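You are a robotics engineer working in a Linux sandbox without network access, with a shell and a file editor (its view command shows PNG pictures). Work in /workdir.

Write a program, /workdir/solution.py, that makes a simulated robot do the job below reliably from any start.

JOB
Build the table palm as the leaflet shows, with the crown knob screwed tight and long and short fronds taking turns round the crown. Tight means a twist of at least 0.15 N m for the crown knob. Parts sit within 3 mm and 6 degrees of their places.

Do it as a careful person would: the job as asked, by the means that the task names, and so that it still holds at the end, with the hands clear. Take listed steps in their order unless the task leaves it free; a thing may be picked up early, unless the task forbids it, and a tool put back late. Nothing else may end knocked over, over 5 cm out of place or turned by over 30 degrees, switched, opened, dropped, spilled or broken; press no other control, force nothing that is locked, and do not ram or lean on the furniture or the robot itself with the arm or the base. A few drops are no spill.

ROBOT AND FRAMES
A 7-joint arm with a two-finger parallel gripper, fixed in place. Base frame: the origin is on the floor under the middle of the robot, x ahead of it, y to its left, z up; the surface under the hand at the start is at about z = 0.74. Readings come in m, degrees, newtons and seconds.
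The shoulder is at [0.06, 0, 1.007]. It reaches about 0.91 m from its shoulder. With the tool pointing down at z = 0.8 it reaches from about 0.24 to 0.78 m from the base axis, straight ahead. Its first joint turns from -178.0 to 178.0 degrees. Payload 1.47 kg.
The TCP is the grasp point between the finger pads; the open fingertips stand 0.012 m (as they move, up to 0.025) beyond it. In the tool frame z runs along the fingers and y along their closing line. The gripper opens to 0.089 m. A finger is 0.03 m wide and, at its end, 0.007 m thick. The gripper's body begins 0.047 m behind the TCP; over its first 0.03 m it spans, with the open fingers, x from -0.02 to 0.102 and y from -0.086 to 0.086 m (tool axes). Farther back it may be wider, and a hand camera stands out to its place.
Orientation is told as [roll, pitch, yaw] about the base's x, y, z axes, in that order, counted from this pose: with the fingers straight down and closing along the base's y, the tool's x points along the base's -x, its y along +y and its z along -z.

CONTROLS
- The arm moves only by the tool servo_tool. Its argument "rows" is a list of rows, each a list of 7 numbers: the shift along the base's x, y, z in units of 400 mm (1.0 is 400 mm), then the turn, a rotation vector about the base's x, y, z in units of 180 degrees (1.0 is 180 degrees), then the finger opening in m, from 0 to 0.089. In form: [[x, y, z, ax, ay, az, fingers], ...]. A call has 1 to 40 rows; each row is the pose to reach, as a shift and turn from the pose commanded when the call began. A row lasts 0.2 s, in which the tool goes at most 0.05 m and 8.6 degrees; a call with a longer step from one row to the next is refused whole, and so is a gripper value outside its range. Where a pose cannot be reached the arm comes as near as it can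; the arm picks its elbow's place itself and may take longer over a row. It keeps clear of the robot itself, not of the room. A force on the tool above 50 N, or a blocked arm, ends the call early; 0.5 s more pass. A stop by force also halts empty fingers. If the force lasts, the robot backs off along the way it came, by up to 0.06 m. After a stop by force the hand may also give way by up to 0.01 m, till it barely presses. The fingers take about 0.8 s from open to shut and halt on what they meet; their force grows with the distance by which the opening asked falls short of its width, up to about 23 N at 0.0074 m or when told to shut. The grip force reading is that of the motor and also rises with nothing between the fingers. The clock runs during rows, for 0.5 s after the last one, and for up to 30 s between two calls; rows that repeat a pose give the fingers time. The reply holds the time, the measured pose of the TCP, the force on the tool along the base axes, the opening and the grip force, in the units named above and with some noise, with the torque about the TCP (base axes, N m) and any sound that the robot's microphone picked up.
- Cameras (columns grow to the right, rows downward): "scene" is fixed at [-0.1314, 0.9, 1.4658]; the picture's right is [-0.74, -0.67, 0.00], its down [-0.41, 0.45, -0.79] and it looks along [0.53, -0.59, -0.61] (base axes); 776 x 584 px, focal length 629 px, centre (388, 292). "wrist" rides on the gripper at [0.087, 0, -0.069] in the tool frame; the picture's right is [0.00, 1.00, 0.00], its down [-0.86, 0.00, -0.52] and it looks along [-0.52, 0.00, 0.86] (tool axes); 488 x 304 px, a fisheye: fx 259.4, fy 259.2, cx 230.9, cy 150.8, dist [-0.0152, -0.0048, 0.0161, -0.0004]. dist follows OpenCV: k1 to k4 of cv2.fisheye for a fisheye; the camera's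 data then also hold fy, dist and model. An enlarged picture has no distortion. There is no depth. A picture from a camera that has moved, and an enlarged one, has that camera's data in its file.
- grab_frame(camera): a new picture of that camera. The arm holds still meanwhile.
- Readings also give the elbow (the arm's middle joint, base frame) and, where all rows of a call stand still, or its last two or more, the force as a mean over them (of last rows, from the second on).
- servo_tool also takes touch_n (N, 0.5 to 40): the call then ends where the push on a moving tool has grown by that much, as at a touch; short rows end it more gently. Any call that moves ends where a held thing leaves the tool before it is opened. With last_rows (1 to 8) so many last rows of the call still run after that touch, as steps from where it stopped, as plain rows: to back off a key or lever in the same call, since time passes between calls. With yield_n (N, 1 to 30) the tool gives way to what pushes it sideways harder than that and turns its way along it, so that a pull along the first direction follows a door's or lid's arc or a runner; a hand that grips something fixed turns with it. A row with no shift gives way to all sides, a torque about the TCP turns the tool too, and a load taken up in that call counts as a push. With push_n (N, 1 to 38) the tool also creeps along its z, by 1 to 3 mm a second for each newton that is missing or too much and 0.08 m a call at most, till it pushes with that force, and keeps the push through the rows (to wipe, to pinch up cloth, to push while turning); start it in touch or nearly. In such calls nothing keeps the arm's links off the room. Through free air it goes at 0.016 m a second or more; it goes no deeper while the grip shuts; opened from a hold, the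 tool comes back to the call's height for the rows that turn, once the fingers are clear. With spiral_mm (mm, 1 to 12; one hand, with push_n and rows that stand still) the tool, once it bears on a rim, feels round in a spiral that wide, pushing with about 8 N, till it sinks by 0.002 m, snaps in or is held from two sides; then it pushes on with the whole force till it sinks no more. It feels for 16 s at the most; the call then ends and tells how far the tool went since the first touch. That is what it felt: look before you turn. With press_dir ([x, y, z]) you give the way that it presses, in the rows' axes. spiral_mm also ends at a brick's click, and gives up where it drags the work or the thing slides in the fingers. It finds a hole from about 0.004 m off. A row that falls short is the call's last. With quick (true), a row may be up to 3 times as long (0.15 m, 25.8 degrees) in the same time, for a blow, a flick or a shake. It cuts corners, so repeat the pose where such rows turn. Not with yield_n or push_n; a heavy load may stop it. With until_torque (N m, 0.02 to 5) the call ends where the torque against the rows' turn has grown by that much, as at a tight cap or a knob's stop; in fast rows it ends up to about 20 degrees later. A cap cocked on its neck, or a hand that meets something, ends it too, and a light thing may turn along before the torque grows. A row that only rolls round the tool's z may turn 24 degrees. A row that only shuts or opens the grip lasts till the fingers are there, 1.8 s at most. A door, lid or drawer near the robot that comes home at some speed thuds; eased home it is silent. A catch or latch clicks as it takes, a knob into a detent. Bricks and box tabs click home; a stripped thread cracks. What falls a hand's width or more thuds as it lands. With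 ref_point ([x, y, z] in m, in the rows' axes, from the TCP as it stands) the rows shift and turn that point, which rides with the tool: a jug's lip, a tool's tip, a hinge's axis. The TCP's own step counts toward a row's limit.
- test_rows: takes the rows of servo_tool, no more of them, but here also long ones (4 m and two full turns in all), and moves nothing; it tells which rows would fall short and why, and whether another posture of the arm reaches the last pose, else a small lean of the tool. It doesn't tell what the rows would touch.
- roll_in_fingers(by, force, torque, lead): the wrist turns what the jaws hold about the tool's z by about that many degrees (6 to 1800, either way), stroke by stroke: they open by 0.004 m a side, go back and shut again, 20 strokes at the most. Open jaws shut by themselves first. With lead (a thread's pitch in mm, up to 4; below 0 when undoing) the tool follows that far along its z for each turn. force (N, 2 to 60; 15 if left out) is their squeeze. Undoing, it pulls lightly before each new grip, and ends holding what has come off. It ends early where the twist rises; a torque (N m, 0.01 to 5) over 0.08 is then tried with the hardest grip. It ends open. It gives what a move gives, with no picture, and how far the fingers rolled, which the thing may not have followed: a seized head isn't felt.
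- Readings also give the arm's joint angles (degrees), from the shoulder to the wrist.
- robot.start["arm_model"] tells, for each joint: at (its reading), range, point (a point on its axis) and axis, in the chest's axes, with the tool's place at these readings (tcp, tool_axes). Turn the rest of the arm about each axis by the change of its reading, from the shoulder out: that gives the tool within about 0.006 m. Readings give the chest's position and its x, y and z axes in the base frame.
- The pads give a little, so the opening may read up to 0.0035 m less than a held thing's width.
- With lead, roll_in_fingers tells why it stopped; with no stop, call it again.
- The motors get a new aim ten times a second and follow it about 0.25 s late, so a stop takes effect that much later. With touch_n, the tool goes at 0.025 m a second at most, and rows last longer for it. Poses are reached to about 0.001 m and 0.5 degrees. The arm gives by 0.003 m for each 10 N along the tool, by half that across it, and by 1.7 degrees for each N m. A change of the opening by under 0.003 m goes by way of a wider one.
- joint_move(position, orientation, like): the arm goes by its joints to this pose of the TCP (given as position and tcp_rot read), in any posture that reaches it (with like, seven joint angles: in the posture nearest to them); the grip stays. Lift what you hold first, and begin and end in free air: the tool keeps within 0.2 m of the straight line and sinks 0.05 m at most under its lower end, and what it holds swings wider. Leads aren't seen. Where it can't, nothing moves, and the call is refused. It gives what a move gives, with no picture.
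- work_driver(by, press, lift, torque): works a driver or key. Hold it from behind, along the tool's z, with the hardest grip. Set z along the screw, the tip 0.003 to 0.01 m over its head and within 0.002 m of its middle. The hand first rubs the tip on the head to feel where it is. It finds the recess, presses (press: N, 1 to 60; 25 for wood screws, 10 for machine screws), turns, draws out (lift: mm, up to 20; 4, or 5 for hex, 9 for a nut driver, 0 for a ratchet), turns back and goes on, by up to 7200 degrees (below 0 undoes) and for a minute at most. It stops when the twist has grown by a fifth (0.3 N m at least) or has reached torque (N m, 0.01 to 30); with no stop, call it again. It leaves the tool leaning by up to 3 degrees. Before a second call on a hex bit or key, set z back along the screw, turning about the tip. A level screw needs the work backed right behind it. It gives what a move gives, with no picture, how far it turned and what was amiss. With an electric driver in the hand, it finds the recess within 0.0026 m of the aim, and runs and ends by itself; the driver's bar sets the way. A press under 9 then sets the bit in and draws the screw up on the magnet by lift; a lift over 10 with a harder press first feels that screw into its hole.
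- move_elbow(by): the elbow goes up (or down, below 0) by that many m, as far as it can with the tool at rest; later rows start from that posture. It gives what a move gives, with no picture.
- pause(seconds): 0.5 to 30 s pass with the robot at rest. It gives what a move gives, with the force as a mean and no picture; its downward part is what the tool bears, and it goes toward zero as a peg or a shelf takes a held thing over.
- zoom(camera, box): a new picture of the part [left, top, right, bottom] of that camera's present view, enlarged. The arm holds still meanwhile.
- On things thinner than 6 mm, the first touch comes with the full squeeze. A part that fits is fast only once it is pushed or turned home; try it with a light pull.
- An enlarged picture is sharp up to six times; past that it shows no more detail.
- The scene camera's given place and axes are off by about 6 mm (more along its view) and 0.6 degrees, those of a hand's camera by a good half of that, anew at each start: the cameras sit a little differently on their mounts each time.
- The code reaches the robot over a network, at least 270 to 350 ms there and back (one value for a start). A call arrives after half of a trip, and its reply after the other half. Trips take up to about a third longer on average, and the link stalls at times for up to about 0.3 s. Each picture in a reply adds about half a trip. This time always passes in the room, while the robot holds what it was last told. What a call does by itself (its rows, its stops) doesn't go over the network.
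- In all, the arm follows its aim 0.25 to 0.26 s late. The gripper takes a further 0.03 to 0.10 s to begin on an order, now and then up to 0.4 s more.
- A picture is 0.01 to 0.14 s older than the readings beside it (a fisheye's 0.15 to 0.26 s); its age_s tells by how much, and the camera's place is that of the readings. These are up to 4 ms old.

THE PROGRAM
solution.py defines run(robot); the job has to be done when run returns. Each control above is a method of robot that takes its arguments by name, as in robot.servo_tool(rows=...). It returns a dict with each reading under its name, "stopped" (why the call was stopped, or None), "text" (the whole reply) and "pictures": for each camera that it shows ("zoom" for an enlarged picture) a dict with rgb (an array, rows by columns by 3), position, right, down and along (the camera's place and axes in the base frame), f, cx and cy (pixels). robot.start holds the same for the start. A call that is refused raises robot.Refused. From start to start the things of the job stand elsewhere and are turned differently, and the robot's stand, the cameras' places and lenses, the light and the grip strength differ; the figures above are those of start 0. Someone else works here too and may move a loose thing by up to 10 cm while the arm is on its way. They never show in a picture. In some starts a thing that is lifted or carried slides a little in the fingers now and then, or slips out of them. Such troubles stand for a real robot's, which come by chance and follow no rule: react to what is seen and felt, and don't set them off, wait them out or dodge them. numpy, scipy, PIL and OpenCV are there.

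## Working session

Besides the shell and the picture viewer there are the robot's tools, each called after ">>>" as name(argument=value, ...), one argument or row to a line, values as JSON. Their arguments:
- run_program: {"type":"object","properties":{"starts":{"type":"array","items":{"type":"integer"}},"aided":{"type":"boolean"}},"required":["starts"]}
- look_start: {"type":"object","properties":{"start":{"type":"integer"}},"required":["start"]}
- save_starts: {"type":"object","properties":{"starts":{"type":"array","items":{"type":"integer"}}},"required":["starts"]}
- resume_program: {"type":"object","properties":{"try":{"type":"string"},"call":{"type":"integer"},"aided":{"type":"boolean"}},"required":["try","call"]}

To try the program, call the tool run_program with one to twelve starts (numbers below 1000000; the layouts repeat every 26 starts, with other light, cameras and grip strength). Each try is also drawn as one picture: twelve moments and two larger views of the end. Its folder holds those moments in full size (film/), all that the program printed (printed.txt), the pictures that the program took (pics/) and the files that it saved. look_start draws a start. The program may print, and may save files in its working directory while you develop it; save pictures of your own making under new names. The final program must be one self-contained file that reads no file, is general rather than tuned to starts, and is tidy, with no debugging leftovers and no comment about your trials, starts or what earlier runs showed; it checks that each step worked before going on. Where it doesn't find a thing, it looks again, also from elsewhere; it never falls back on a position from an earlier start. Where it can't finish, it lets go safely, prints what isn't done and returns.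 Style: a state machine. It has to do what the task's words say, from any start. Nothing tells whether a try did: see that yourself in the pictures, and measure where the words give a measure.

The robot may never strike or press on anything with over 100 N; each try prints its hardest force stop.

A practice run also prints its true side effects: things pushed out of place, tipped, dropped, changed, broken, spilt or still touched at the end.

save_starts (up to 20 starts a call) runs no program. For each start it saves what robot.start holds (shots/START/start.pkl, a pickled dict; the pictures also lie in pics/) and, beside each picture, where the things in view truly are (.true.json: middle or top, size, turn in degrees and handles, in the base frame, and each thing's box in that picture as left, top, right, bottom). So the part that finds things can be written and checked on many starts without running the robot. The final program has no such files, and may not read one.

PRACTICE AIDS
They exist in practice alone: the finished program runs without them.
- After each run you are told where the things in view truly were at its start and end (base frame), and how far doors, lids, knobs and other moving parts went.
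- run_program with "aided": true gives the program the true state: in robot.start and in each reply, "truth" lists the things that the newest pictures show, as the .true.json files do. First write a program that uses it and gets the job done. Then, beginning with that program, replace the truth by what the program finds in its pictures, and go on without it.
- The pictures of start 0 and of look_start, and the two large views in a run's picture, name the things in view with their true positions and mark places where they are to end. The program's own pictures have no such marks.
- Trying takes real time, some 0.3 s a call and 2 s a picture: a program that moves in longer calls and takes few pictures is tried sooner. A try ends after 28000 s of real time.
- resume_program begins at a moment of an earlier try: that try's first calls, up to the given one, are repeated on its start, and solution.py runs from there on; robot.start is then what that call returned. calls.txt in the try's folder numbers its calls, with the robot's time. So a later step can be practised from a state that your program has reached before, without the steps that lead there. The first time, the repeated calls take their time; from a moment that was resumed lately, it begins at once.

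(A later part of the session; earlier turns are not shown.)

```bash
cd /workdir; ls; ls src dev runs; cat dev/build.py; cat src/a_core.py
```

```text
dev
pics
runs
shots
solution.py
src
start0
dev:
build.py
c2.py
cal0.py
cal1.py
col.py
core0.py
fr_long_24.npy
fr_long_26.npy
fr_short_24.npy
fr_short_26.npy
frfit.py
kin1.py
kin2.py
lib0.py
mont.py
mounts.pkl
off.py
rectlib.py
sol.py
t1.py
t2.py
t3.py
v1.py
v2.py
v3.py

runs:
002_start9
003_start0
004_start0
005_start0
006_start0
007_start1
008_start0
009_start11
009_start2
009_start4
009_start9

src:
a_core.py
b_view.py
c_fit.py
d_find.py
e_arm.py
import sys,glob
parts=sorted(glob.glob('/workdir/src/[a-z]_*.py'))
s=''.join(open(p).read() for p in parts)
open('/workdir/dev/sol.py','w').write(s)
for extra in sys.argv[1:]: s+='\n\n'+open(extra).read()
open('/workdir/solution.py','w').write(s)
compile(s,'solution.py','exec');print(len(s.split('\n')),'lines')
"""Builds the table palm: trunk, coconut ring, crown, knob, then the long and the short fronds.

Lengths are in metres and angles in degrees. A pose is a 4 x 4 matrix in the base frame.
"""
import itertools

import cv2
import numpy as np
from scipy import ndimage
from scipy.optimize import least_squares
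from scipy.spatial import cKDTree
from scipy.spatial.transform import Rotation


class Trouble(Exception):
    """A step did not work; the state machine looks again and retries."""


# ---------------------------------------------------------------- poses

X, Y, Z = np.eye(3)
TOOL_DOWN = np.diag([-1.0, 1.0, -1.0])


def unit(v):
    v = np.asarray(v, float)
    return v / np.maximum(np.linalg.norm(v, axis=-1, keepdims=True), 1e-12)


def heading(azimuth, rise=0.0):
    a, r = np.radians([azimuth, rise])
    return np.array([np.cos(a) * np.cos(r), np.sin(a) * np.cos(r), np.sin(r)])


def azimuth_of(v):
    return np.degrees(np.arctan2(v[1], v[0]))


def wrap(angle):
    return (angle + 180.0) % 360.0 - 180.0


def angle_between(a, b):
    return np.degrees(np.arccos(np.clip(unit(a) @ unit(b), -1, 1)))


def pose(rotation=None, place=(0, 0, 0)):
    T = np.eye(4)
    if rotation is not None:
        T[:3, :3] = rotation
    T[:3, 3] = place
    return T


def spin(rotvec):
    return cv2.Rodrigues(np.radians(np.asarray(rotvec, float)))[0]


def rotvec_of(rotation):
    return Rotation.from_matrix(rotation).as_rotvec(degrees=True)


def frame(z, x):
    """The rotation with this z axis whose x axis is nearest to x."""
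    z = unit(z)
    x = unit(x - z * (x @ z))
    return np.column_stack([x, np.cross(z, x), z])


def inverse(T):
    return pose(T[:3, :3].T, -T[:3, :3].T @ T[:3, 3])


def apply(T, points):
    return np.asarray(points) @ T[:3, :3].T + T[:3, 3]


def shifted(T, by):
    return pose(T[:3, :3], T[:3, 3] + by)


def gap(A, B):
    """The distance and the angle between two poses."""
    cosine = (np.trace(A[:3, :3].T @ B[:3, :3]) - 1) / 2
    return np.linalg.norm(A[:3, 3] - B[:3, 3]), np.degrees(np.arccos(np.clip(cosine, -1, 1)))


def blend(A, B, share):
    turn = spin(share * rotvec_of(B[:3, :3] @ A[:3, :3].T))
    return pose(turn @ A[:3, :3], A[:3, 3] + share * (B[:3, 3] - A[:3, 3]))


def circle(radius, z=0.0, count=48):
    a = np.linspace(0, 2 * np.pi, count, endpoint=False)
    return np.column_stack([radius * np.cos(a), radius * np.sin(a), np.full(count, z)])


def grid(xs, ys, zs):
    return np.stack(np.meshgrid(xs, ys, zs, indexing="ij"), -1).reshape(-1, 3).astype(float)


# ---------------------------------------------------------------- the arm and the hand

CAMERA = pose(frame(np.array([-0.5171, 0, 0.8559]), Y), [0.0867, 0, -0.0691])
WIDE_OPEN = 0.089


def finger_tip(opening):
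    """How far the fingertips stand beyond the TCP."""
    return np.interp(opening, [0, 0.02, 0.036, 0.055, 0.075, 0.089], [0.025, 0.0247, 0.0236, 0.021, 0.0165, 0.012])


def hand_boxes(opening):
    """The hand as boxes in the tool frame: their lower corners and their upper corners."""
    h, tip = opening / 2, finger_tip(opening)
    finger = [(0.015, h, h + 0.007, tip - 0.039, tip),
              (0.008, h + 0.007, h + 0.014, tip - 0.040, tip - 0.007),
              (0.014, h + 0.004, h + 0.018, tip - 0.072, tip - 0.039),
              (0.009, h + 0.018, h + 0.028, tip - 0.072, tip - 0.046),
              (0.009, h + 0.028, h + 0.040, tip - 0.080, tip - 0.055),
              (0.007, 0.040, 0.054 + 0.375 * opening, -0.085, tip - 0.060)]
    body = [(-0.022, 0.031, 0.051, -0.078, -0.047), (-0.030, 0.035, 0.051, -0.115, -0.078),
            (-0.040, 0.040, 0.052, -0.200, -0.115), (-0.057, -0.030, 0.017, -0.120, -0.079),
            (0.035, 0.080, 0.008, -0.125, -0.084), (0.074, 0.103, 0.016, -0.098, -0.060)]
    boxes = [((-x, y0, z0), (x, y1, z1)) for x, a, b, z0, z1 in finger for y0, y1 in ((a, b), (-b, -a))]
    boxes += [((x0, -y, z0), (x1, y, z1)) for x0, x1, y, z0, z1 in body]
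    return np.array(boxes).transpose(1, 0, 2)


def hand_corners(opening):
    low, high = hand_boxes(opening)
    return low[:, None] + grid((0, 1), (0, 1), (0, 1)) * (high - low)[:, None]


class Kinematics:
    """The arm's joints, as the robot describes them at the start."""

    def __init__(self, start):
        model = start["arm_model"]
        chest = pose(np.array(start["chest axes"]).T, start["chest position"])
        self.zero = np.array(model["at"])
        self.low, self.high = np.array(model["range"]).T + [[4], [-4]]
        self.points = apply(chest, model["point"])
        self.axes = unit(np.array(model["axis"]) @ chest[:3, :3].T)
        self.home = chest @ pose(np.array(model["tool_axes"]).T, model["tcp"])
        self.home[:3, :3] = frame(self.home[:3, 2], self.home[:3, 0])
        self.shoulder = self.points[1]

    def forward(self, joints):
        """The tool's pose, and a point on each joint's axis with that axis."""
        R, t = np.eye(3), np.zeros(3)
        points, axes = np.empty((7, 3)), np.empty((7, 3))
        for i, change in enumerate(joints - self.zero):
            points[i], axes[i] = R @ self.points[i] + t, R @ self.axes[i]
            R = R @ spin(self.axes[i] * change)
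            t = points[i] - R @ self.points[i]
        return pose(R, t) @ self.home, points, axes

    def solve(self, goal, seed, relax=0.0):
        """Joints near the seed that reach the goal, or None. relax draws the elbow upright."""
        joints = np.array(seed, float)
        for count in range(40):
            T, points, axes = self.forward(joints)
            turn = cv2.Rodrigues(goal[:3, :3] @ T[:3, :3].T)[0].ravel()
            error = np.r_[goal[:3, 3] - T[:3, 3], 0.3 * turn]
            pull = relax if count < 10 else 0.0
            if not pull and np.linalg.norm(error) < 2e-4:
                return joints
            J = np.vstack([np.cross(axes, T[:3, 3] - points).T, 0.3 * axes.T])
            wish = -pull * np.radians(joints) * [0, 0, 1, 0, 0.3, 0, 0]
            step = np.degrees(wish + J.T @ np.linalg.solve(J @ J.T + 1e-4 * np.eye(6), error - J @ wish))
            joints += step * min(1.0, 25 / max(np.abs(step).max(), 1e-9))
            joints[:6] = np.clip(joints[:6], self.low[:6], self.high[:6])
        return None

    def posture(self, goal):
        """A natural posture for the goal, elbow up and the wrist within its range, or None."""
        bearing = azimuth_of(goal[:3, 3] - self.shoulder)
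        for swing in (0, 35, -35):
            seed = np.array([bearing - swing, 0, swing, 120, 0, 60, 0.0])
            level = self.forward(seed)[0]
            seed[6] = azimuth_of(level[:3, :3].T @ frame(level[:3, 2], goal[:3, 0])[:, 0])
            joints = self.solve(goal, seed, relax=0.0 if swing else 0.4)
            if joints is None:
                return None
            joints[6] = wrap(joints[6])
            if self.low[6] < joints[6] < self.high[6]:
                return joints
        return None

    def links(self, joints):
        """Centres of balls that cover the arm from the elbow to the wrist."""
        points = self.forward(joints)[1]
        return np.vstack([np.linspace(points[3], points[4], 7), np.linspace(points[4], points[6], 3)[1:]])


class Obstacles:
    """Points to keep clear of, each with a margin of its own, over a flat table."""
    LINK_RADIUS = 0.058

    def __init__(self, clouds, table):
        self.points = np.vstack([points for points, _ in clouds])
        self.margins = np.concatenate([np.full(len(points), margin) for points, margin in clouds])
        self.tree = cKDTree(self.points)
        self.table = table

    def hand(self, tool, opening):
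        low, high = hand_boxes(opening)
        clear = apply(tool, hand_corners(opening))[..., 2].min() - self.table
        local = apply(inverse(tool), self.points)
        near = ((local > low.min(0) - 0.05) & (local < high.max(0) + 0.05)).all(1)
        if near.any():
            beyond = np.maximum(low[:, None] - local[near], local[near] - high[:, None])
            distance = np.linalg.norm(np.maximum(beyond, 0), axis=2) + np.minimum(beyond.max(2), 0)
            clear = min(clear, (distance.min(0) - self.margins[near]).min())
        return min(clear, 0.04)

    def cloud(self, points, radius=0.0):
        distance, nearest = self.tree.query(points, distance_upper_bound=radius + 0.06)
        distance -= np.append(self.margins, 0)[nearest]
        return min(distance.min(), points[:, 2].min() - self.table) - radius

    def hides(self, eye, target, radius):
        """The share of a ball round the target that things between it and the eye cover."""
        depth = np.linalg.norm(target - eye)
        local = (self.points - eye) @ frame(target - eye, X + 0.1 * Y)
        local = local[(local[:, 2] > 0.02) & (local[:, 2] < depth - 0.035)]
        seen = local[:, :2] * depth / local[:, 2:]
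        cells = np.floor(seen[np.linalg.norm(seen, axis=1) < radius] / radius * 3)
        return len(np.unique(cells, axis=0)) / 32
```

```bash
cd /workdir; cat src/b_view.py src/c_fit.py
```

```text
# ---------------------------------------------------------------- pictures

class CameraSetup:
    """How the wrist camera really sits on its mount, and the gains that take out its colour cast."""

    def __init__(self):
        self.mount = np.eye(4)
        self.gains = np.ones(3, np.float32)
        self.offsets = []

    def place(self, picture, tool):
        """The pose of an enlarged picture in the frame that the tool's readings are given in."""
        self.offsets.append(np.array(picture["position"]) - apply(tool, CAMERA[:3, 3]))
        return pose(frame(np.array(picture["along"]), np.array(picture["right"])), picture["position"])


class View:
    """An undistorted picture with the pose of its camera and of the hand."""

    def __init__(self, picture, camera, tool, opening):
        self.raw = np.asarray(picture["rgb"])[..., :3]
        self.size = self.raw.shape[1::-1]
        self.focal = picture["f"]
        self.centre = np.array([picture["cx"], picture["cy"]]) - 0.5
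        self.camera, self.tool, self.opening = camera, tool.copy(), opening
        self.told = camera.place(picture, tool)
        self.update()

    def update(self):
        """Takes on the camera's present calibration."""
        told = shifted(self.told, -np.median(self.camera.offsets, axis=0))
        body = pose(self.tool[:3, :3] @ CAMERA[:3, :3], told[:3, 3])
        self.pose = body @ self.camera.mount @ inverse(body) @ told
        self.eye = self.pose[:3, 3]
        self.cache = {}

    def cached(self, name, make):
        if name not in self.cache:
            self.cache[name] = make()
        return self.cache[name]

    def project(self, points):
        local = (np.asarray(points) - self.eye) @ self.pose[:3, :3]
        return local[..., :2] / np.maximum(local[..., 2:], 0.005) * self.focal + self.centre

    def rays(self, pixels):
        flat = (np.asarray(pixels, float) - self.centre) / self.focal
        return unit(np.concatenate([flat, np.ones(flat.shape[:-1] + (1,))], -1) @ self.pose[:3, :3].T)

    def on_level(self, pixels, z):
        rays = self.rays(pixels)
        return self.eye + rays * (z - self.eye[2]) / np.minimum(rays[..., 2:], -1e-3)

    def plan(self, image, corner, step, size):
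        """The image as it falls on a level plane: columns run along x from the corner, rows along y."""
        lens = np.array([[self.focal, 0, self.centre[0]], [0, self.focal, self.centre[1]], [0, 0, 1]])
        warp = lens @ self.pose[:3, :3].T @ np.column_stack([step * X, step * Y, np.array(corner) - self.eye])
        return cv2.warpPerspective(image, warp, tuple(size), flags=cv2.WARP_INVERSE_MAP | cv2.INTER_LINEAR)

    def sample(self, image, pixels):
        flat = np.float32(pixels).reshape(1, -1, 2)
        parts = [cv2.remap(image, flat[:, i:i + 30000], None, cv2.INTER_LINEAR)[0] for i in range(0, flat.shape[1], 30000)]
        return np.concatenate(parts).reshape(np.shape(pixels)[:-1] + image.shape[2:])

    def draw(self, hulls, grow=0):
        """A mask of what these convex bodies cover."""
        mask = np.zeros(self.size[::-1], np.uint8)
        for hull in hulls:
            if ((hull - self.eye) @ self.pose[:3, 2]).max() > 0.01:
                cv2.fillConvexPoly(mask, cv2.convexHull(self.project(hull).clip(-9999, 9999).round().astype(np.int32)), 1)
        return cv2.dilate(mask, np.ones((2 * grow + 1,) * 2, np.uint8)) > 0

    @property
    def rgb(self):
        return self.cached("rgb", lambda: cv2.GaussianBlur(self.raw.astype(np.float32), (0, 0), 0.6) * self.camera.gains)

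    @property
    def free(self):
        """1 where the hand is not in the way."""
        return self.cached("free", lambda: np.float32(~self.draw(apply(self.tool, hand_corners(self.opening)[:16]), 3)))

    @property
    def tint(self):
        """Green against red and green against blue, as logarithms."""
        def make():
            red, green, blue = cv2.split(np.log(self.rgb + 6))
            return green - red, green - blue
        return self.cached("tint", make)


# ---------------------------------------------------------------- searching and fitting

class Field:
    """A level grid over part of the table, onto which the pictures are laid."""

    def __init__(self, low, high, step):
        self.low, self.step = np.array(low[:2], float), step
        self.size = np.ceil((np.array(high[:2]) - self.low) / step).astype(int) + 1

    def places(self, z=0.0):
        xs, ys = (self.low[i] + self.step * np.arange(self.size[i]) for i in (0, 1))
        return grid(xs, ys, [z]).reshape(len(xs), len(ys), 3).transpose(1, 0, 2)

    def lay(self, views, evidence, z, least=1.0):
        """The mean, at the height z, of what the views that see a place say about it."""
        total, weight = np.zeros((2, *self.size[::-1]), np.float32)
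        for view in views:
            seen = view.plan(view.free, (*self.low, z), self.step, self.size)
            total += seen * view.plan(evidence(view), (*self.low, z), self.step, self.size)
            weight += seen
        return total / np.maximum(weight, least)

    def gather(self, layers, points):
        """For every place the sum of the layers, each read at its point's offset from there."""
        total = np.zeros(self.size[::-1], np.float32)
        (w, h), offsets = self.size, np.round(np.asarray(points)[:, :2] / self.step).astype(int)
        for layer, (i, j) in zip(layers, offsets):
            if abs(i) < w and abs(j) < h:
                total[max(0, -j):h - max(0, j), max(0, -i):w - max(0, i)] += \
                    layer[max(0, j):h + min(0, j), max(0, i):w + min(0, i)]
        return total

    def search(self, layers, points, yaws):
        """The mean score of a pattern of points at every place, and the yaw that gives it."""
        best = np.full(self.size[::-1], -np.inf, np.float32)
        turned = np.zeros(self.size[::-1], np.float32)
        for yaw in yaws:
            score = self.gather(layers, points @ spin(yaw * Z).T)
            turned[score > best] = yaw
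            np.maximum(best, score, out=best)
        return best / len(points), turned

    def peaks(self, score, turned, z, apart, least):
        """The local best scores with their poses, the best first."""
        size = 2 * int(apart / self.step) + 1
        rows, columns = np.nonzero((score >= cv2.dilate(score, np.ones((size, size), np.uint8))) & (score > least))
        found = []
        for j, i in sorted(zip(rows, columns), key=lambda cell: -score[cell]):
            T = pose(spin((0 if turned is None else turned[j, i]) * Z), [*(self.low + self.step * np.array([i, j])), z])
            if all(gap(T, other)[0] > apart for _, other in found):
                found.append((float(score[j, i]), T))
        return found


SLIDE = np.eye(6)[[0, 1]]
SHIFT = np.eye(6)[[0, 1, 2]]
FLAT = np.eye(6)[[0, 1, 5]]
UPRIGHT = np.eye(6)[[0, 1, 2, 5]]
LEANING = np.eye(6)[[0, 1, 2, 3, 4]]
ANYHOW = np.eye(6)


def nudged(T, change, about=np.zeros(3)):
    """The pose after a shift (mm) and a turn (degrees) about a point of the thing, both in base axes."""
    turn, pivot = spin(change[3:]), apply(T, about)
    return pose(turn @ T[:3, :3], pivot + turn @ (T[:3, 3] - pivot) + change[:3] / 1000)


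def loop(points):
    """A closed curve as points with their tangents."""
    return np.hstack([points, unit(np.roll(points, -1, 0) - np.roll(points, 1, 0))])


def rectangle(length, width, z=0.0, count=6):
    corners = np.array([[1, 1, 0], [-1, 1, 0], [-1, -1, 0], [1, -1, 0]]) * [length / 2, width / 2, 0] + z * Z
    return np.array([[*(a + share * (b - a)), *unit(b - a)] for a, b in zip(corners, np.roll(corners, -1, 0))
                     for share in np.linspace(0.15, 0.85, count)])


def contrast(view):
    return view.cached("contrast", lambda: np.log(view.rgb + 12))


def fit_edges(views, curves, T, freedom, reaches, image=contrast, stiffness=0.01, covers=()):
    """Moves a thing till its curves lie on edges. Returns its pose and the share of points with an edge.

    reaches tells, round by round, how far to each side an edge is sought; covers are bodies in the way.
    """
    start, change = T, np.zeros(len(freedom))
    masks = [np.float32(view.free * ~view.draw(covers, 2)) if len(covers) else view.free for view in views]
    support = 0.0
    for reach in reaches:
        matches, in_sight = [], 0
        for view, mask in zip(views, masks):
            points = apply(T, curves[:, :3])
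            pixels = view.project(points)
            along = unit(view.project(points + 0.001 * curves[:, 3:] @ T[:3, :3].T) - pixels)
            normals = along[:, ::-1] * [1, -1]
            scale = view.focal / np.linalg.norm(T[:3, 3] - view.eye)
            half = max(reach * scale, 2.0)
            offsets = np.linspace(-half, half, 2 * int(half * 1.5) + 1)
            spots = pixels[:, None] + offsets[:, None] * normals[:, None]
            step = normals[:, None] * max(0.8, 0.00015 * scale)
            rise = view.sample(image(view), spots + step) - view.sample(image(view), spots - step)
            strength = np.linalg.norm(rise.reshape(*spots.shape[:2], -1), axis=2)
            peak = (strength * np.exp(-0.5 * (offsets / half) ** 2))[:, 1:-1].argmax(1) + 1
            a, b, c = (strength[np.arange(len(peak)), peak + k] for k in (-1, 0, 1))
            fine = np.clip((a - c) / np.minimum(2 * (a + c - 2 * b), -1e-6), -1, 1)
            seen = view.sample(mask, spots).min(1) > 0.99
            good = seen & (b > 0.035) & (b >= np.maximum(a, c)) & (b > 1.5 * np.median(strength, axis=1))
            found = pixels + (offsets[peak] + fine * (offsets[1] - offsets[0]))[:, None] * normals
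            matches.append((view, curves[good, :3], found[good], normals[good] * 1000 / scale, np.minimum(b[good] / 0.15, 1)))
            in_sight += seen.sum()
        if sum(len(match[1]) for match in matches) < 12:
            return T, 0.0

        def misses(x):
            moved = nudged(start, x @ freedom)
            return np.concatenate([((view.project(apply(moved, points)) - found) * normals).sum(1)
                                   for view, points, found, normals, _ in matches])

        trust = np.concatenate([match[4] for match in matches])
        for _ in range(4):
            miss = misses(change)
            J = np.column_stack([(misses(change + 0.01 * e) - miss) / 0.01 for e in np.eye(len(freedom))])
            weight = trust / (1 + (miss / (250 * reach)) ** 2)
            change = change - np.linalg.solve(J.T @ (J * weight[:, None]) + stiffness * np.eye(len(freedom)),
                                              J.T @ (weight * miss) + stiffness * change)
        T = nudged(start, change @ freedom)
        support = (np.abs(misses(change)) < 500 * reach).sum() / max(in_sight, 0.3 * len(curves))
    return T, support
```

```bash
cd /workdir; cat src/d_find.py src/e_arm.py
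```

```text
# ---------------------------------------------------------------- the pot, the leaflet and the boards

WORK_AREA = (0.15, -0.66), (0.92, 0.80)
POT_HEIGHT, POT_RADIUS, GRAVEL_RADIUS = 0.038, 0.076, 0.068
GRAVEL_TINT = np.array([-0.04, 0.14])
SHEET_WIDTH, SHEET_LENGTH, SHEET_SLOPE = 0.42, 0.297, 59.0
BOARD_HEIGHT, PARTS_BOARD, RACK_BOARD = 0.008, (0.18, 0.30), (0.30, 0.26)
HOLDER_SIDE, HOLDER_HEIGHT = 0.024, 0.016
HOLDERS = grid((-0.139, 0.003), (-0.0975, -0.0325, 0.0325, 0.0975), [HOLDER_HEIGHT])


def blueness(view):
    return view.cached("blueness", lambda: view.tint[0] - view.tint[1])


def find_pot(views, level, low=WORK_AREA[0], high=WORK_AREA[1]):
    """The middle of the gravel, from the newest view that shows the pot's blue rim, or None."""
    field = Field(low, high, 0.002)
    rim, inside = circle(0.072, count=40), circle(0.062, count=40)
    for view in reversed(views):
        blue = field.lay([view], lambda v: np.clip((blueness(v) - 0.05) * 4, 0, 1), level)
        score = field.gather([blue] * 40 + [-blue] * 40, np.vstack([rim, inside])) / 40
        for _, T in field.peaks(score, None, level, 0.1, 0.35)[:1]:
            return T
    return None


def fit_pot(views, T, covers=()):
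    T, support = fit_edges(views, loop(circle(GRAVEL_RADIUS, count=120)), T, SLIDE, (0.004, 0.002, 0.001),
                           blueness, covers=covers)
    return T if support > 0.5 else None


def match_gravel(views, centre):
    """Follows patches of gravel through the views: rows of view number, patch number and pixel."""
    step, half, reach = 0.0003, 14, 45
    corner = centre - [250 * step, 250 * step, 0]
    plans = [view.plan(np.float32(view.raw[..., 1]), corner, step, (500, 500)) for view in views]
    spots = [(i, j) for i in range(70, 440, 30) for j in range(70, 440, 30) if 40 < np.hypot(i - 250, j - 250) < 185]
    rows = []
    for (k, plan), (n, (i, j)) in itertools.product(enumerate(plans), enumerate(spots)):
        patch = plans[0][j - half:j + half + 1, i - half:i + half + 1]
        area = plan[j - half - reach:j + half + reach + 1, i - half - reach:i + half + reach + 1]
        score = cv2.matchTemplate(area, patch, cv2.TM_CCOEFF_NORMED)
        _, best, _, (a, b) = cv2.minMaxLoc(score)
        if best > 0.8 and 0 < min(a, b) and max(a, b) < 2 * reach:
            fine = [(before - after) / (2 * (before + after - 2 * best))
                    for before, after in (score[b, [a - 1, a + 1]], score[[b - 1, b + 1], a])]
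            place = corner + step * np.r_[np.add([i + a - reach, j + b - reach], fine), 0]
            rows.append((k, n, *views[k].project(place)))
    return np.array(rows)


def calibrate(camera, views, centre):
    """Sets the camera's mount so that all views agree on the gravel. Returns the gravel's height, or None."""
    rows = match_gravel(views, centre)
    which, patch = rows[:, 0].astype(int), np.unique(rows[:, 1], return_inverse=True)[1]
    if (np.bincount(which) > 30).sum() < 6:
        return None

    def misses(x):
        camera.mount = pose(spin(x[3:6]), x[:3] / 1000)
        places = np.zeros((len(rows), 2))
        for k, view in enumerate(views):
            view.update()
            places[which == k] = view.on_level(rows[which == k, 2:], centre[2] + x[6] / 1000)[:, :2]
        mean = np.column_stack([np.bincount(patch, places[:, i]) / np.bincount(patch) for i in (0, 1)])
        return np.r_[((places - mean[patch]) * 30 / mean.std(0).mean()).ravel(), 0.05 * x[:3]]

    fit = least_squares(misses, np.zeros(7), loss="soft_l1", f_scale=0.15)
    if np.median(np.abs(misses(fit.x))) > 0.25:
        camera.mount = np.eye(4)
        return None
    gravel = np.vstack([circle(radius, count=200) for radius in (0.03, 0.04, 0.05)]) + centre
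    red, green, blue = np.median([view.sample(np.float32(view.raw), view.project(gravel)).mean(0) for view in views], 0)
    camera.gains = np.float32([green / red, 1, green / blue]) * np.exp(-np.insert(GRAVEL_TINT, 1, 0)).astype(np.float32)
    return centre[2] + fit.x[6] / 1000


def sheet_points(ups, acrosses):
    return np.array([up * heading(0, SHEET_SLOPE) + across * Y for up in ups for across in acrosses])


def find_leaflet(views, table):
    """The pose of the middle of the leaflet's lower edge, x pointing behind it, or None."""
    def paper(view):
        a, b = view.tint
        return view.cached("paper", lambda: np.float32((np.abs(a - 0.03) < 0.11) & (np.abs(b) < 0.13) & (view.rgb[..., 1] > 45)))

    field, edge = Field((0.1, -0.8), (1.2, 1.0), 0.006), SHEET_WIDTH / 2
    ups = (0.008, 0.05, 0.10, 0.15)
    on = np.vstack([sheet_points(ups[:1], np.linspace(0.008 - edge, edge - 0.008, 16)),
                    sheet_points(ups[1:], np.linspace(0.008 - edge, edge - 0.008, 5))])
    off = np.vstack([grid([-0.008], np.linspace(-edge, edge, 16), [0]), sheet_points(ups, (-edge - 0.01, edge + 0.01))])
    levels = {z: field.lay(views, paper, table + z) for z in set(on[:, 2]) | set(off[:, 2])}
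    layers = [levels[z] for z in on[:, 2]] + [-levels[z] for z in off[:, 2]]
    score, turned = field.search(layers, np.vstack([on, off]), range(-180, 180, 2))
    found = field.peaks(score, turned, table, 0.3, 0.25)
    return found[0][1] if found else None


def find_board(views, table, size, holders=()):
    """The pose of the middle of a light board's top, or None."""
    def lightness(view):
        return view.cached("lightness", lambda: contrast(view)[..., 1] * np.float32(view.tint[0] < 0.1)
                           + np.float32(view.tint[0] >= 0.1) * np.median(contrast(view)[..., 1]))

    top, field = table + BOARD_HEIGHT, Field(*WORK_AREA, 0.003)
    light = cv2.GaussianBlur(field.lay(views, lightness, top, 1e-3), (0, 0), 1)
    slope = [np.clip(cv2.Sobel(light, cv2.CV_32F, *order) / 0.5, -1, 1) for order in ((1, 0), (0, 1))]
    outline = rectangle(*size, count=10)
    best = (0.3, None)
    for yaw in range(-90, 90, 2):
        turn = spin(yaw * Z)
        inward = [slope[0] * n[0] + slope[1] * n[1] for n in np.cross(Z, outline[::10, 3:]) @ turn.T]
        score = field.gather([side for side in inward for _ in range(10)], outline[:, :3] @ turn.T) / len(outline)
        j, i = np.unravel_index(score.argmax(), score.shape)
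        if score[j, i] > best[0]:
            best = score[j, i], pose(turn, [*(field.low + field.step * np.array([i, j])), top])
    if best[1] is None:
        return None
    T = fit_edges(views, rectangle(*size, count=20), best[1], FLAT, (0.005, 0.003, 0.002), lightness)[0]
    if len(holders):
        def brightness(candidate):
            spots = apply(candidate, holders)
            return sum((view.sample(lightness(view), view.project(spots)) * view.sample(view.free, view.project(spots))).sum()
                       / max(view.sample(view.free, view.project(spots)).sum(), 1) for view in views)
        T = min((T, T @ pose(spin(180 * Z))), key=brightness)
    return T


# ---------------------------------------------------------------- moving and looking

class Arm:
    """Moves the robot, keeps track of its commanded pose and takes its pictures."""
    ROW_SHIFT, ROW_TURN = 0.045, 8.2

    def __init__(self, robot):
        self.robot = robot
        self.joints_model = Kinematics(robot.start)
        self.lens = robot.start["pictures"]["wrist"]
        self.camera = CameraSetup()
        self.read(robot.start)
        self.aim = self.tool.copy()
        self.opening = WIDE_OPEN
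        self.load = None

    def read(self, reply):
        self.reply = reply
        self.tool = pose(Rotation.from_euler("xyz", reply["tcp_rot"], degrees=True).as_matrix() @ TOOL_DOWN,
                         reply["position"])
        self.joints = np.array(reply["joint angles"], float)
        self.width = reply["opening"]
        self.force = np.array(reply.get("mean force", reply["wrist_force"]), float)
        return reply

    def command(self, name, **arguments):
        """Calls a control that moves the tool in its own way."""
        try:
            self.read(getattr(self.robot, name)(**arguments))
        except self.robot.Refused as refusal:
            raise Trouble(f"{name} was refused: {refusal}")
        self.aim = self.tool.copy()
        return self.reply

    def follow(self, poses, opening=None, **options):
        """Runs the tool through the poses, a row each. Returns why it stopped early, or None."""
        if opening is not None:
            self.opening = float(np.clip(opening, 0, WIDE_OPEN))
        for first in range(0, len(poses), 40):
            part = poses[first:first + 40]
            rows = [[*((T[:3, 3] - self.aim[:3, 3]) / 0.4), *(rotvec_of(T[:3, :3] @ self.aim[:3, :3].T) / 180),
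                     self.opening] for T in part]
            stopped = self.command("servo_tool", rows=np.round(rows, 6).tolist(), **options)["stopped"]
            if stopped:
                return stopped
            distance, angle = gap(self.tool, part[-1])
            if "push_n" in options or "yield_n" in options or distance > 0.008 or angle > 4:
                continue
            if np.linalg.norm(self.force) > 2.5:
                self.aim = part[-1].copy()
            elif distance < 0.0016 and angle < 0.8:
                self.aim = blend(part[-1], self.tool, 0.3)
        return None

    def line(self, goal, step=ROW_SHIFT, rest=0, **options):
        """A straight move. Returns why it stopped early, or None."""
        distance, angle = gap(self.aim, goal)
        count = int(max(distance / step, angle / self.ROW_TURN)) + 1
        return self.follow([blend(self.aim, goal, (i + 1) / count) for i in range(count)] + [goal] * rest, **options)

    def settle(self, goal):
        for _ in range(2):
            distance, angle = gap(self.tool, goal)
            if distance < 0.0006 and angle < 0.35:
                break
            self.line(goal, rest=1)

    def grip(self, opening):
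        self.follow([self.aim] * 2, opening)

    def clearance(self, obstacles, tool, joints=None):
        """The least distance of the hand, its load and the arm from the obstacles."""
        clear = obstacles.hand(tool, self.width)
        if self.load is not None:
            clear = min(clear, obstacles.cloud(apply(tool, self.load)))
        if joints is not None:
            clear = min(clear, obstacles.cloud(self.joints_model.links(joints), obstacles.LINK_RADIUS))
        return clear

    def raised(self, tool, joints, height):
        """Joints that lift the tool to this height, drawing it in where the reach ends."""
        if tool[2, 3] >= height:
            return joints
        inward = unit((self.joints_model.shoulder - tool[:3, 3]) * [1, 1, 0])
        for draw in (0, 0.04, 0.09, 0.15):
            found = self.joints_model.solve(shifted(tool, Z * (height - tool[2, 3]) + inward * draw), joints)
            if found is not None:
                return found
        return None

    def rows_along(self, corners):
        """Joints and poses along straight lines in joint space, as far apart as rows may be."""
        path, last = [], self.aim
        for a, b in zip(corners, corners[1:]):
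            done = 0.0
            while done < 1 and np.abs(b - a).max() > 1e-6:
                share = min(1 - done, 14 / np.abs(b - a).max())
                while True:
                    joints = a + (done + share) * (b - a)
                    tool = self.joints_model.forward(joints)[0]
                    distance, angle = gap(last, tool)
                    excess = max(distance / self.ROW_SHIFT, angle / self.ROW_TURN)
                    if excess <= 1:
                        break
                    share *= 0.97 / excess
                path.append((joints, tool))
                done, last = done + share + 1e-9, tool
        return path

    def route(self, goal, posture, obstacles):
        """The lowest way to the goal that keeps clear of the obstacles, or None."""
        now = self.joints_model.solve(self.aim, self.joints)
        if now is None:
            now = self.joints
        ends = [(T, self.clearance(obstacles, T)) for T in (self.aim, goal)]

        def is_clear(joints, tool):
            need = min([0.025] + [clear - 0.002 + 0.15 * gap(T, tool)[0] for T, clear in ends])
            return self.clearance(obstacles, tool, joints) >= need

        for height in (0, 0.87, 0.93, 1.0, 1.07, 1.13, 1.2):
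            corners = [now, self.raised(self.aim, now, height), self.raised(goal, posture, height), posture]
            if any(corner is None for corner in corners):
                continue
            path = self.rows_along(corners)
            halves = [((a[0] + b[0]) / 2, blend(a[1], b[1], 0.5)) for a, b in zip(path, path[1:])]
            if all(is_clear(*point) for point in path + halves):
                return [tool for _, tool in path] + [goal]
        return None

    def travel(self, goal, obstacles):
        """Goes to the goal round the obstacles. Returns False where it finds no way."""
        posture = self.joints_model.posture(goal)
        if posture is None:
            return False
        for attempt in range(3):
            path = self.route(goal, posture, obstacles)
            if path is None:
                return False
            stopped = self.follow(path)
            if self.load is not None and self.width < 0.003:
                raise Trouble("the part has left the fingers")
            distance, angle = gap(self.tool, goal)
            if distance < 0.004 and angle < 2:
                return True
            if stopped and np.linalg.norm(self.force) > 8:
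                self.line(shifted(self.aim, 0.03 * unit(self.force)))
                raise Trouble("the hand met something on its way")
            if attempt < 2:
                self.change_posture(attempt)
        return False

    def change_posture(self, thoroughly):
        """Frees an arm that has run into the end of a joint."""
        posture = self.joints_model.posture(self.tool)
        if thoroughly and posture is not None and self.tool[2, 3] > 1.1:
            angles = Rotation.from_matrix(self.tool[:3, :3] @ TOOL_DOWN).as_euler("xyz", degrees=True)
            self.command("joint_move", position=self.tool[:3, 3].tolist(), orientation=angles.tolist(),
                         like=posture.tolist())
        else:
            self.command("move_elbow", by=0.15)

    def pixel(self, tool, target):
        """Where the target lies in the fisheye picture, and how far away."""
        ray = apply(inverse(tool @ CAMERA), target)
        off_axis = np.arctan2(np.hypot(*ray[:2]), ray[2])
        return self.lens["f"] * off_axis * unit(ray[:2]) + [self.lens["cx"], self.lens["cy"]], np.linalg.norm(ray)

    def shoot(self, target, radius):
        """An enlarged wrist picture of a ball round the target."""
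        self.follow([self.aim])
        centre, distance = self.pixel(self.tool, target)
        size = np.array(self.lens["rgb"].shape[1::-1])
        half = max(self.lens["f"] * np.arctan2(radius, distance), 30)
        centre = np.clip(centre, [half, 12], size - [half, 12])
        reach = np.minimum(half, np.minimum(centre, size - centre))
        try:
            reply = self.robot.zoom(camera="wrist", box=np.r_[centre - reach, centre + reach].round().astype(int).tolist())
        except self.robot.Refused as refusal:
            raise Trouble(f"zoom was refused: {refusal}")
        return View(reply["pictures"]["zoom"], self.camera, self.tool, self.width)

    def eye_pose(self, target, eye, side, bearing=17.0):
        """The tool pose with the camera at the eye, on this side of the hand, and the target clear of the fingers."""
        out, ray = heading(side), target - eye
        pitch = np.degrees(np.arctan2(ray @ out, -ray[2])) + bearing
        rotation = frame(heading(side, pitch - 90), out)
        return pose(rotation, eye - rotation @ CAMERA[:3, 3])

    def look(self, target, radius, obstacles, distance=0.3, slant=20, apart=(), sides=None, margin=0.5):
        """Goes to the nearest pose with a free view of the target and takes a picture.

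        The line of sight leans by the slant and differs clearly from those of the views in apart.
        """
        own = hand_corners(self.width)[:12].reshape(-1, 3)
        own = unit((own if self.load is None else np.vstack([own, self.load])) - CAMERA[:3, 3])
        size = np.array(self.lens["rgb"].shape[1::-1])
        outward = azimuth_of(target - self.joints_model.shoulder)
        if sides is None:
            sides = [azimuth_of(self.aim[:3, 0])] + [outward + turn for turn in range(-135, 136, 45)]
        options = []
        for around, (further, lean) in itertools.product(range(0, 360, 30), ((0, 1), (0.1, 1), (0.05, 1.6))):
            direction = heading(outward + around, 90 - slant * lean)
            spread = min([angle_between(direction, view.eye - target) for view in apart] + [90])
            if spread < 1.3 * slant:
                continue
            eye = target + (distance + further) * direction
            hidden = obstacles.hides(eye, target, radius * margin)
            for side in sides:
                tool = self.eye_pose(target, eye, side)
                spot, _ = self.pixel(tool, target)
                ray = unit(apply(inverse(tool), target) - CAMERA[:3, 3])
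                free = np.arccos((own @ ray).max()) * (distance + further) / (radius * margin)
                if free < 1 or (spot < 25).any() or (spot > size - 25).any():
                    continue
                shift, turn = gap(self.aim, tool)
                twist = abs(wrap(side - outward))
                options.append((max(shift / 0.045, turn / 8) + twist / 40 + 60 * hidden + 30 * further + 3 * lean, tool))
        options.sort(key=lambda option: option[0])
        moves = 0
        for _, tool in options:
            if self.clearance(obstacles, tool) < 0.02 or self.joints_model.posture(tool) is None:
                continue
            if self.travel(tool, obstacles):
                return self.shoot(target, radius)
            moves += 1
            if moves > 4:
                break
        raise Trouble("no place to look from")
```

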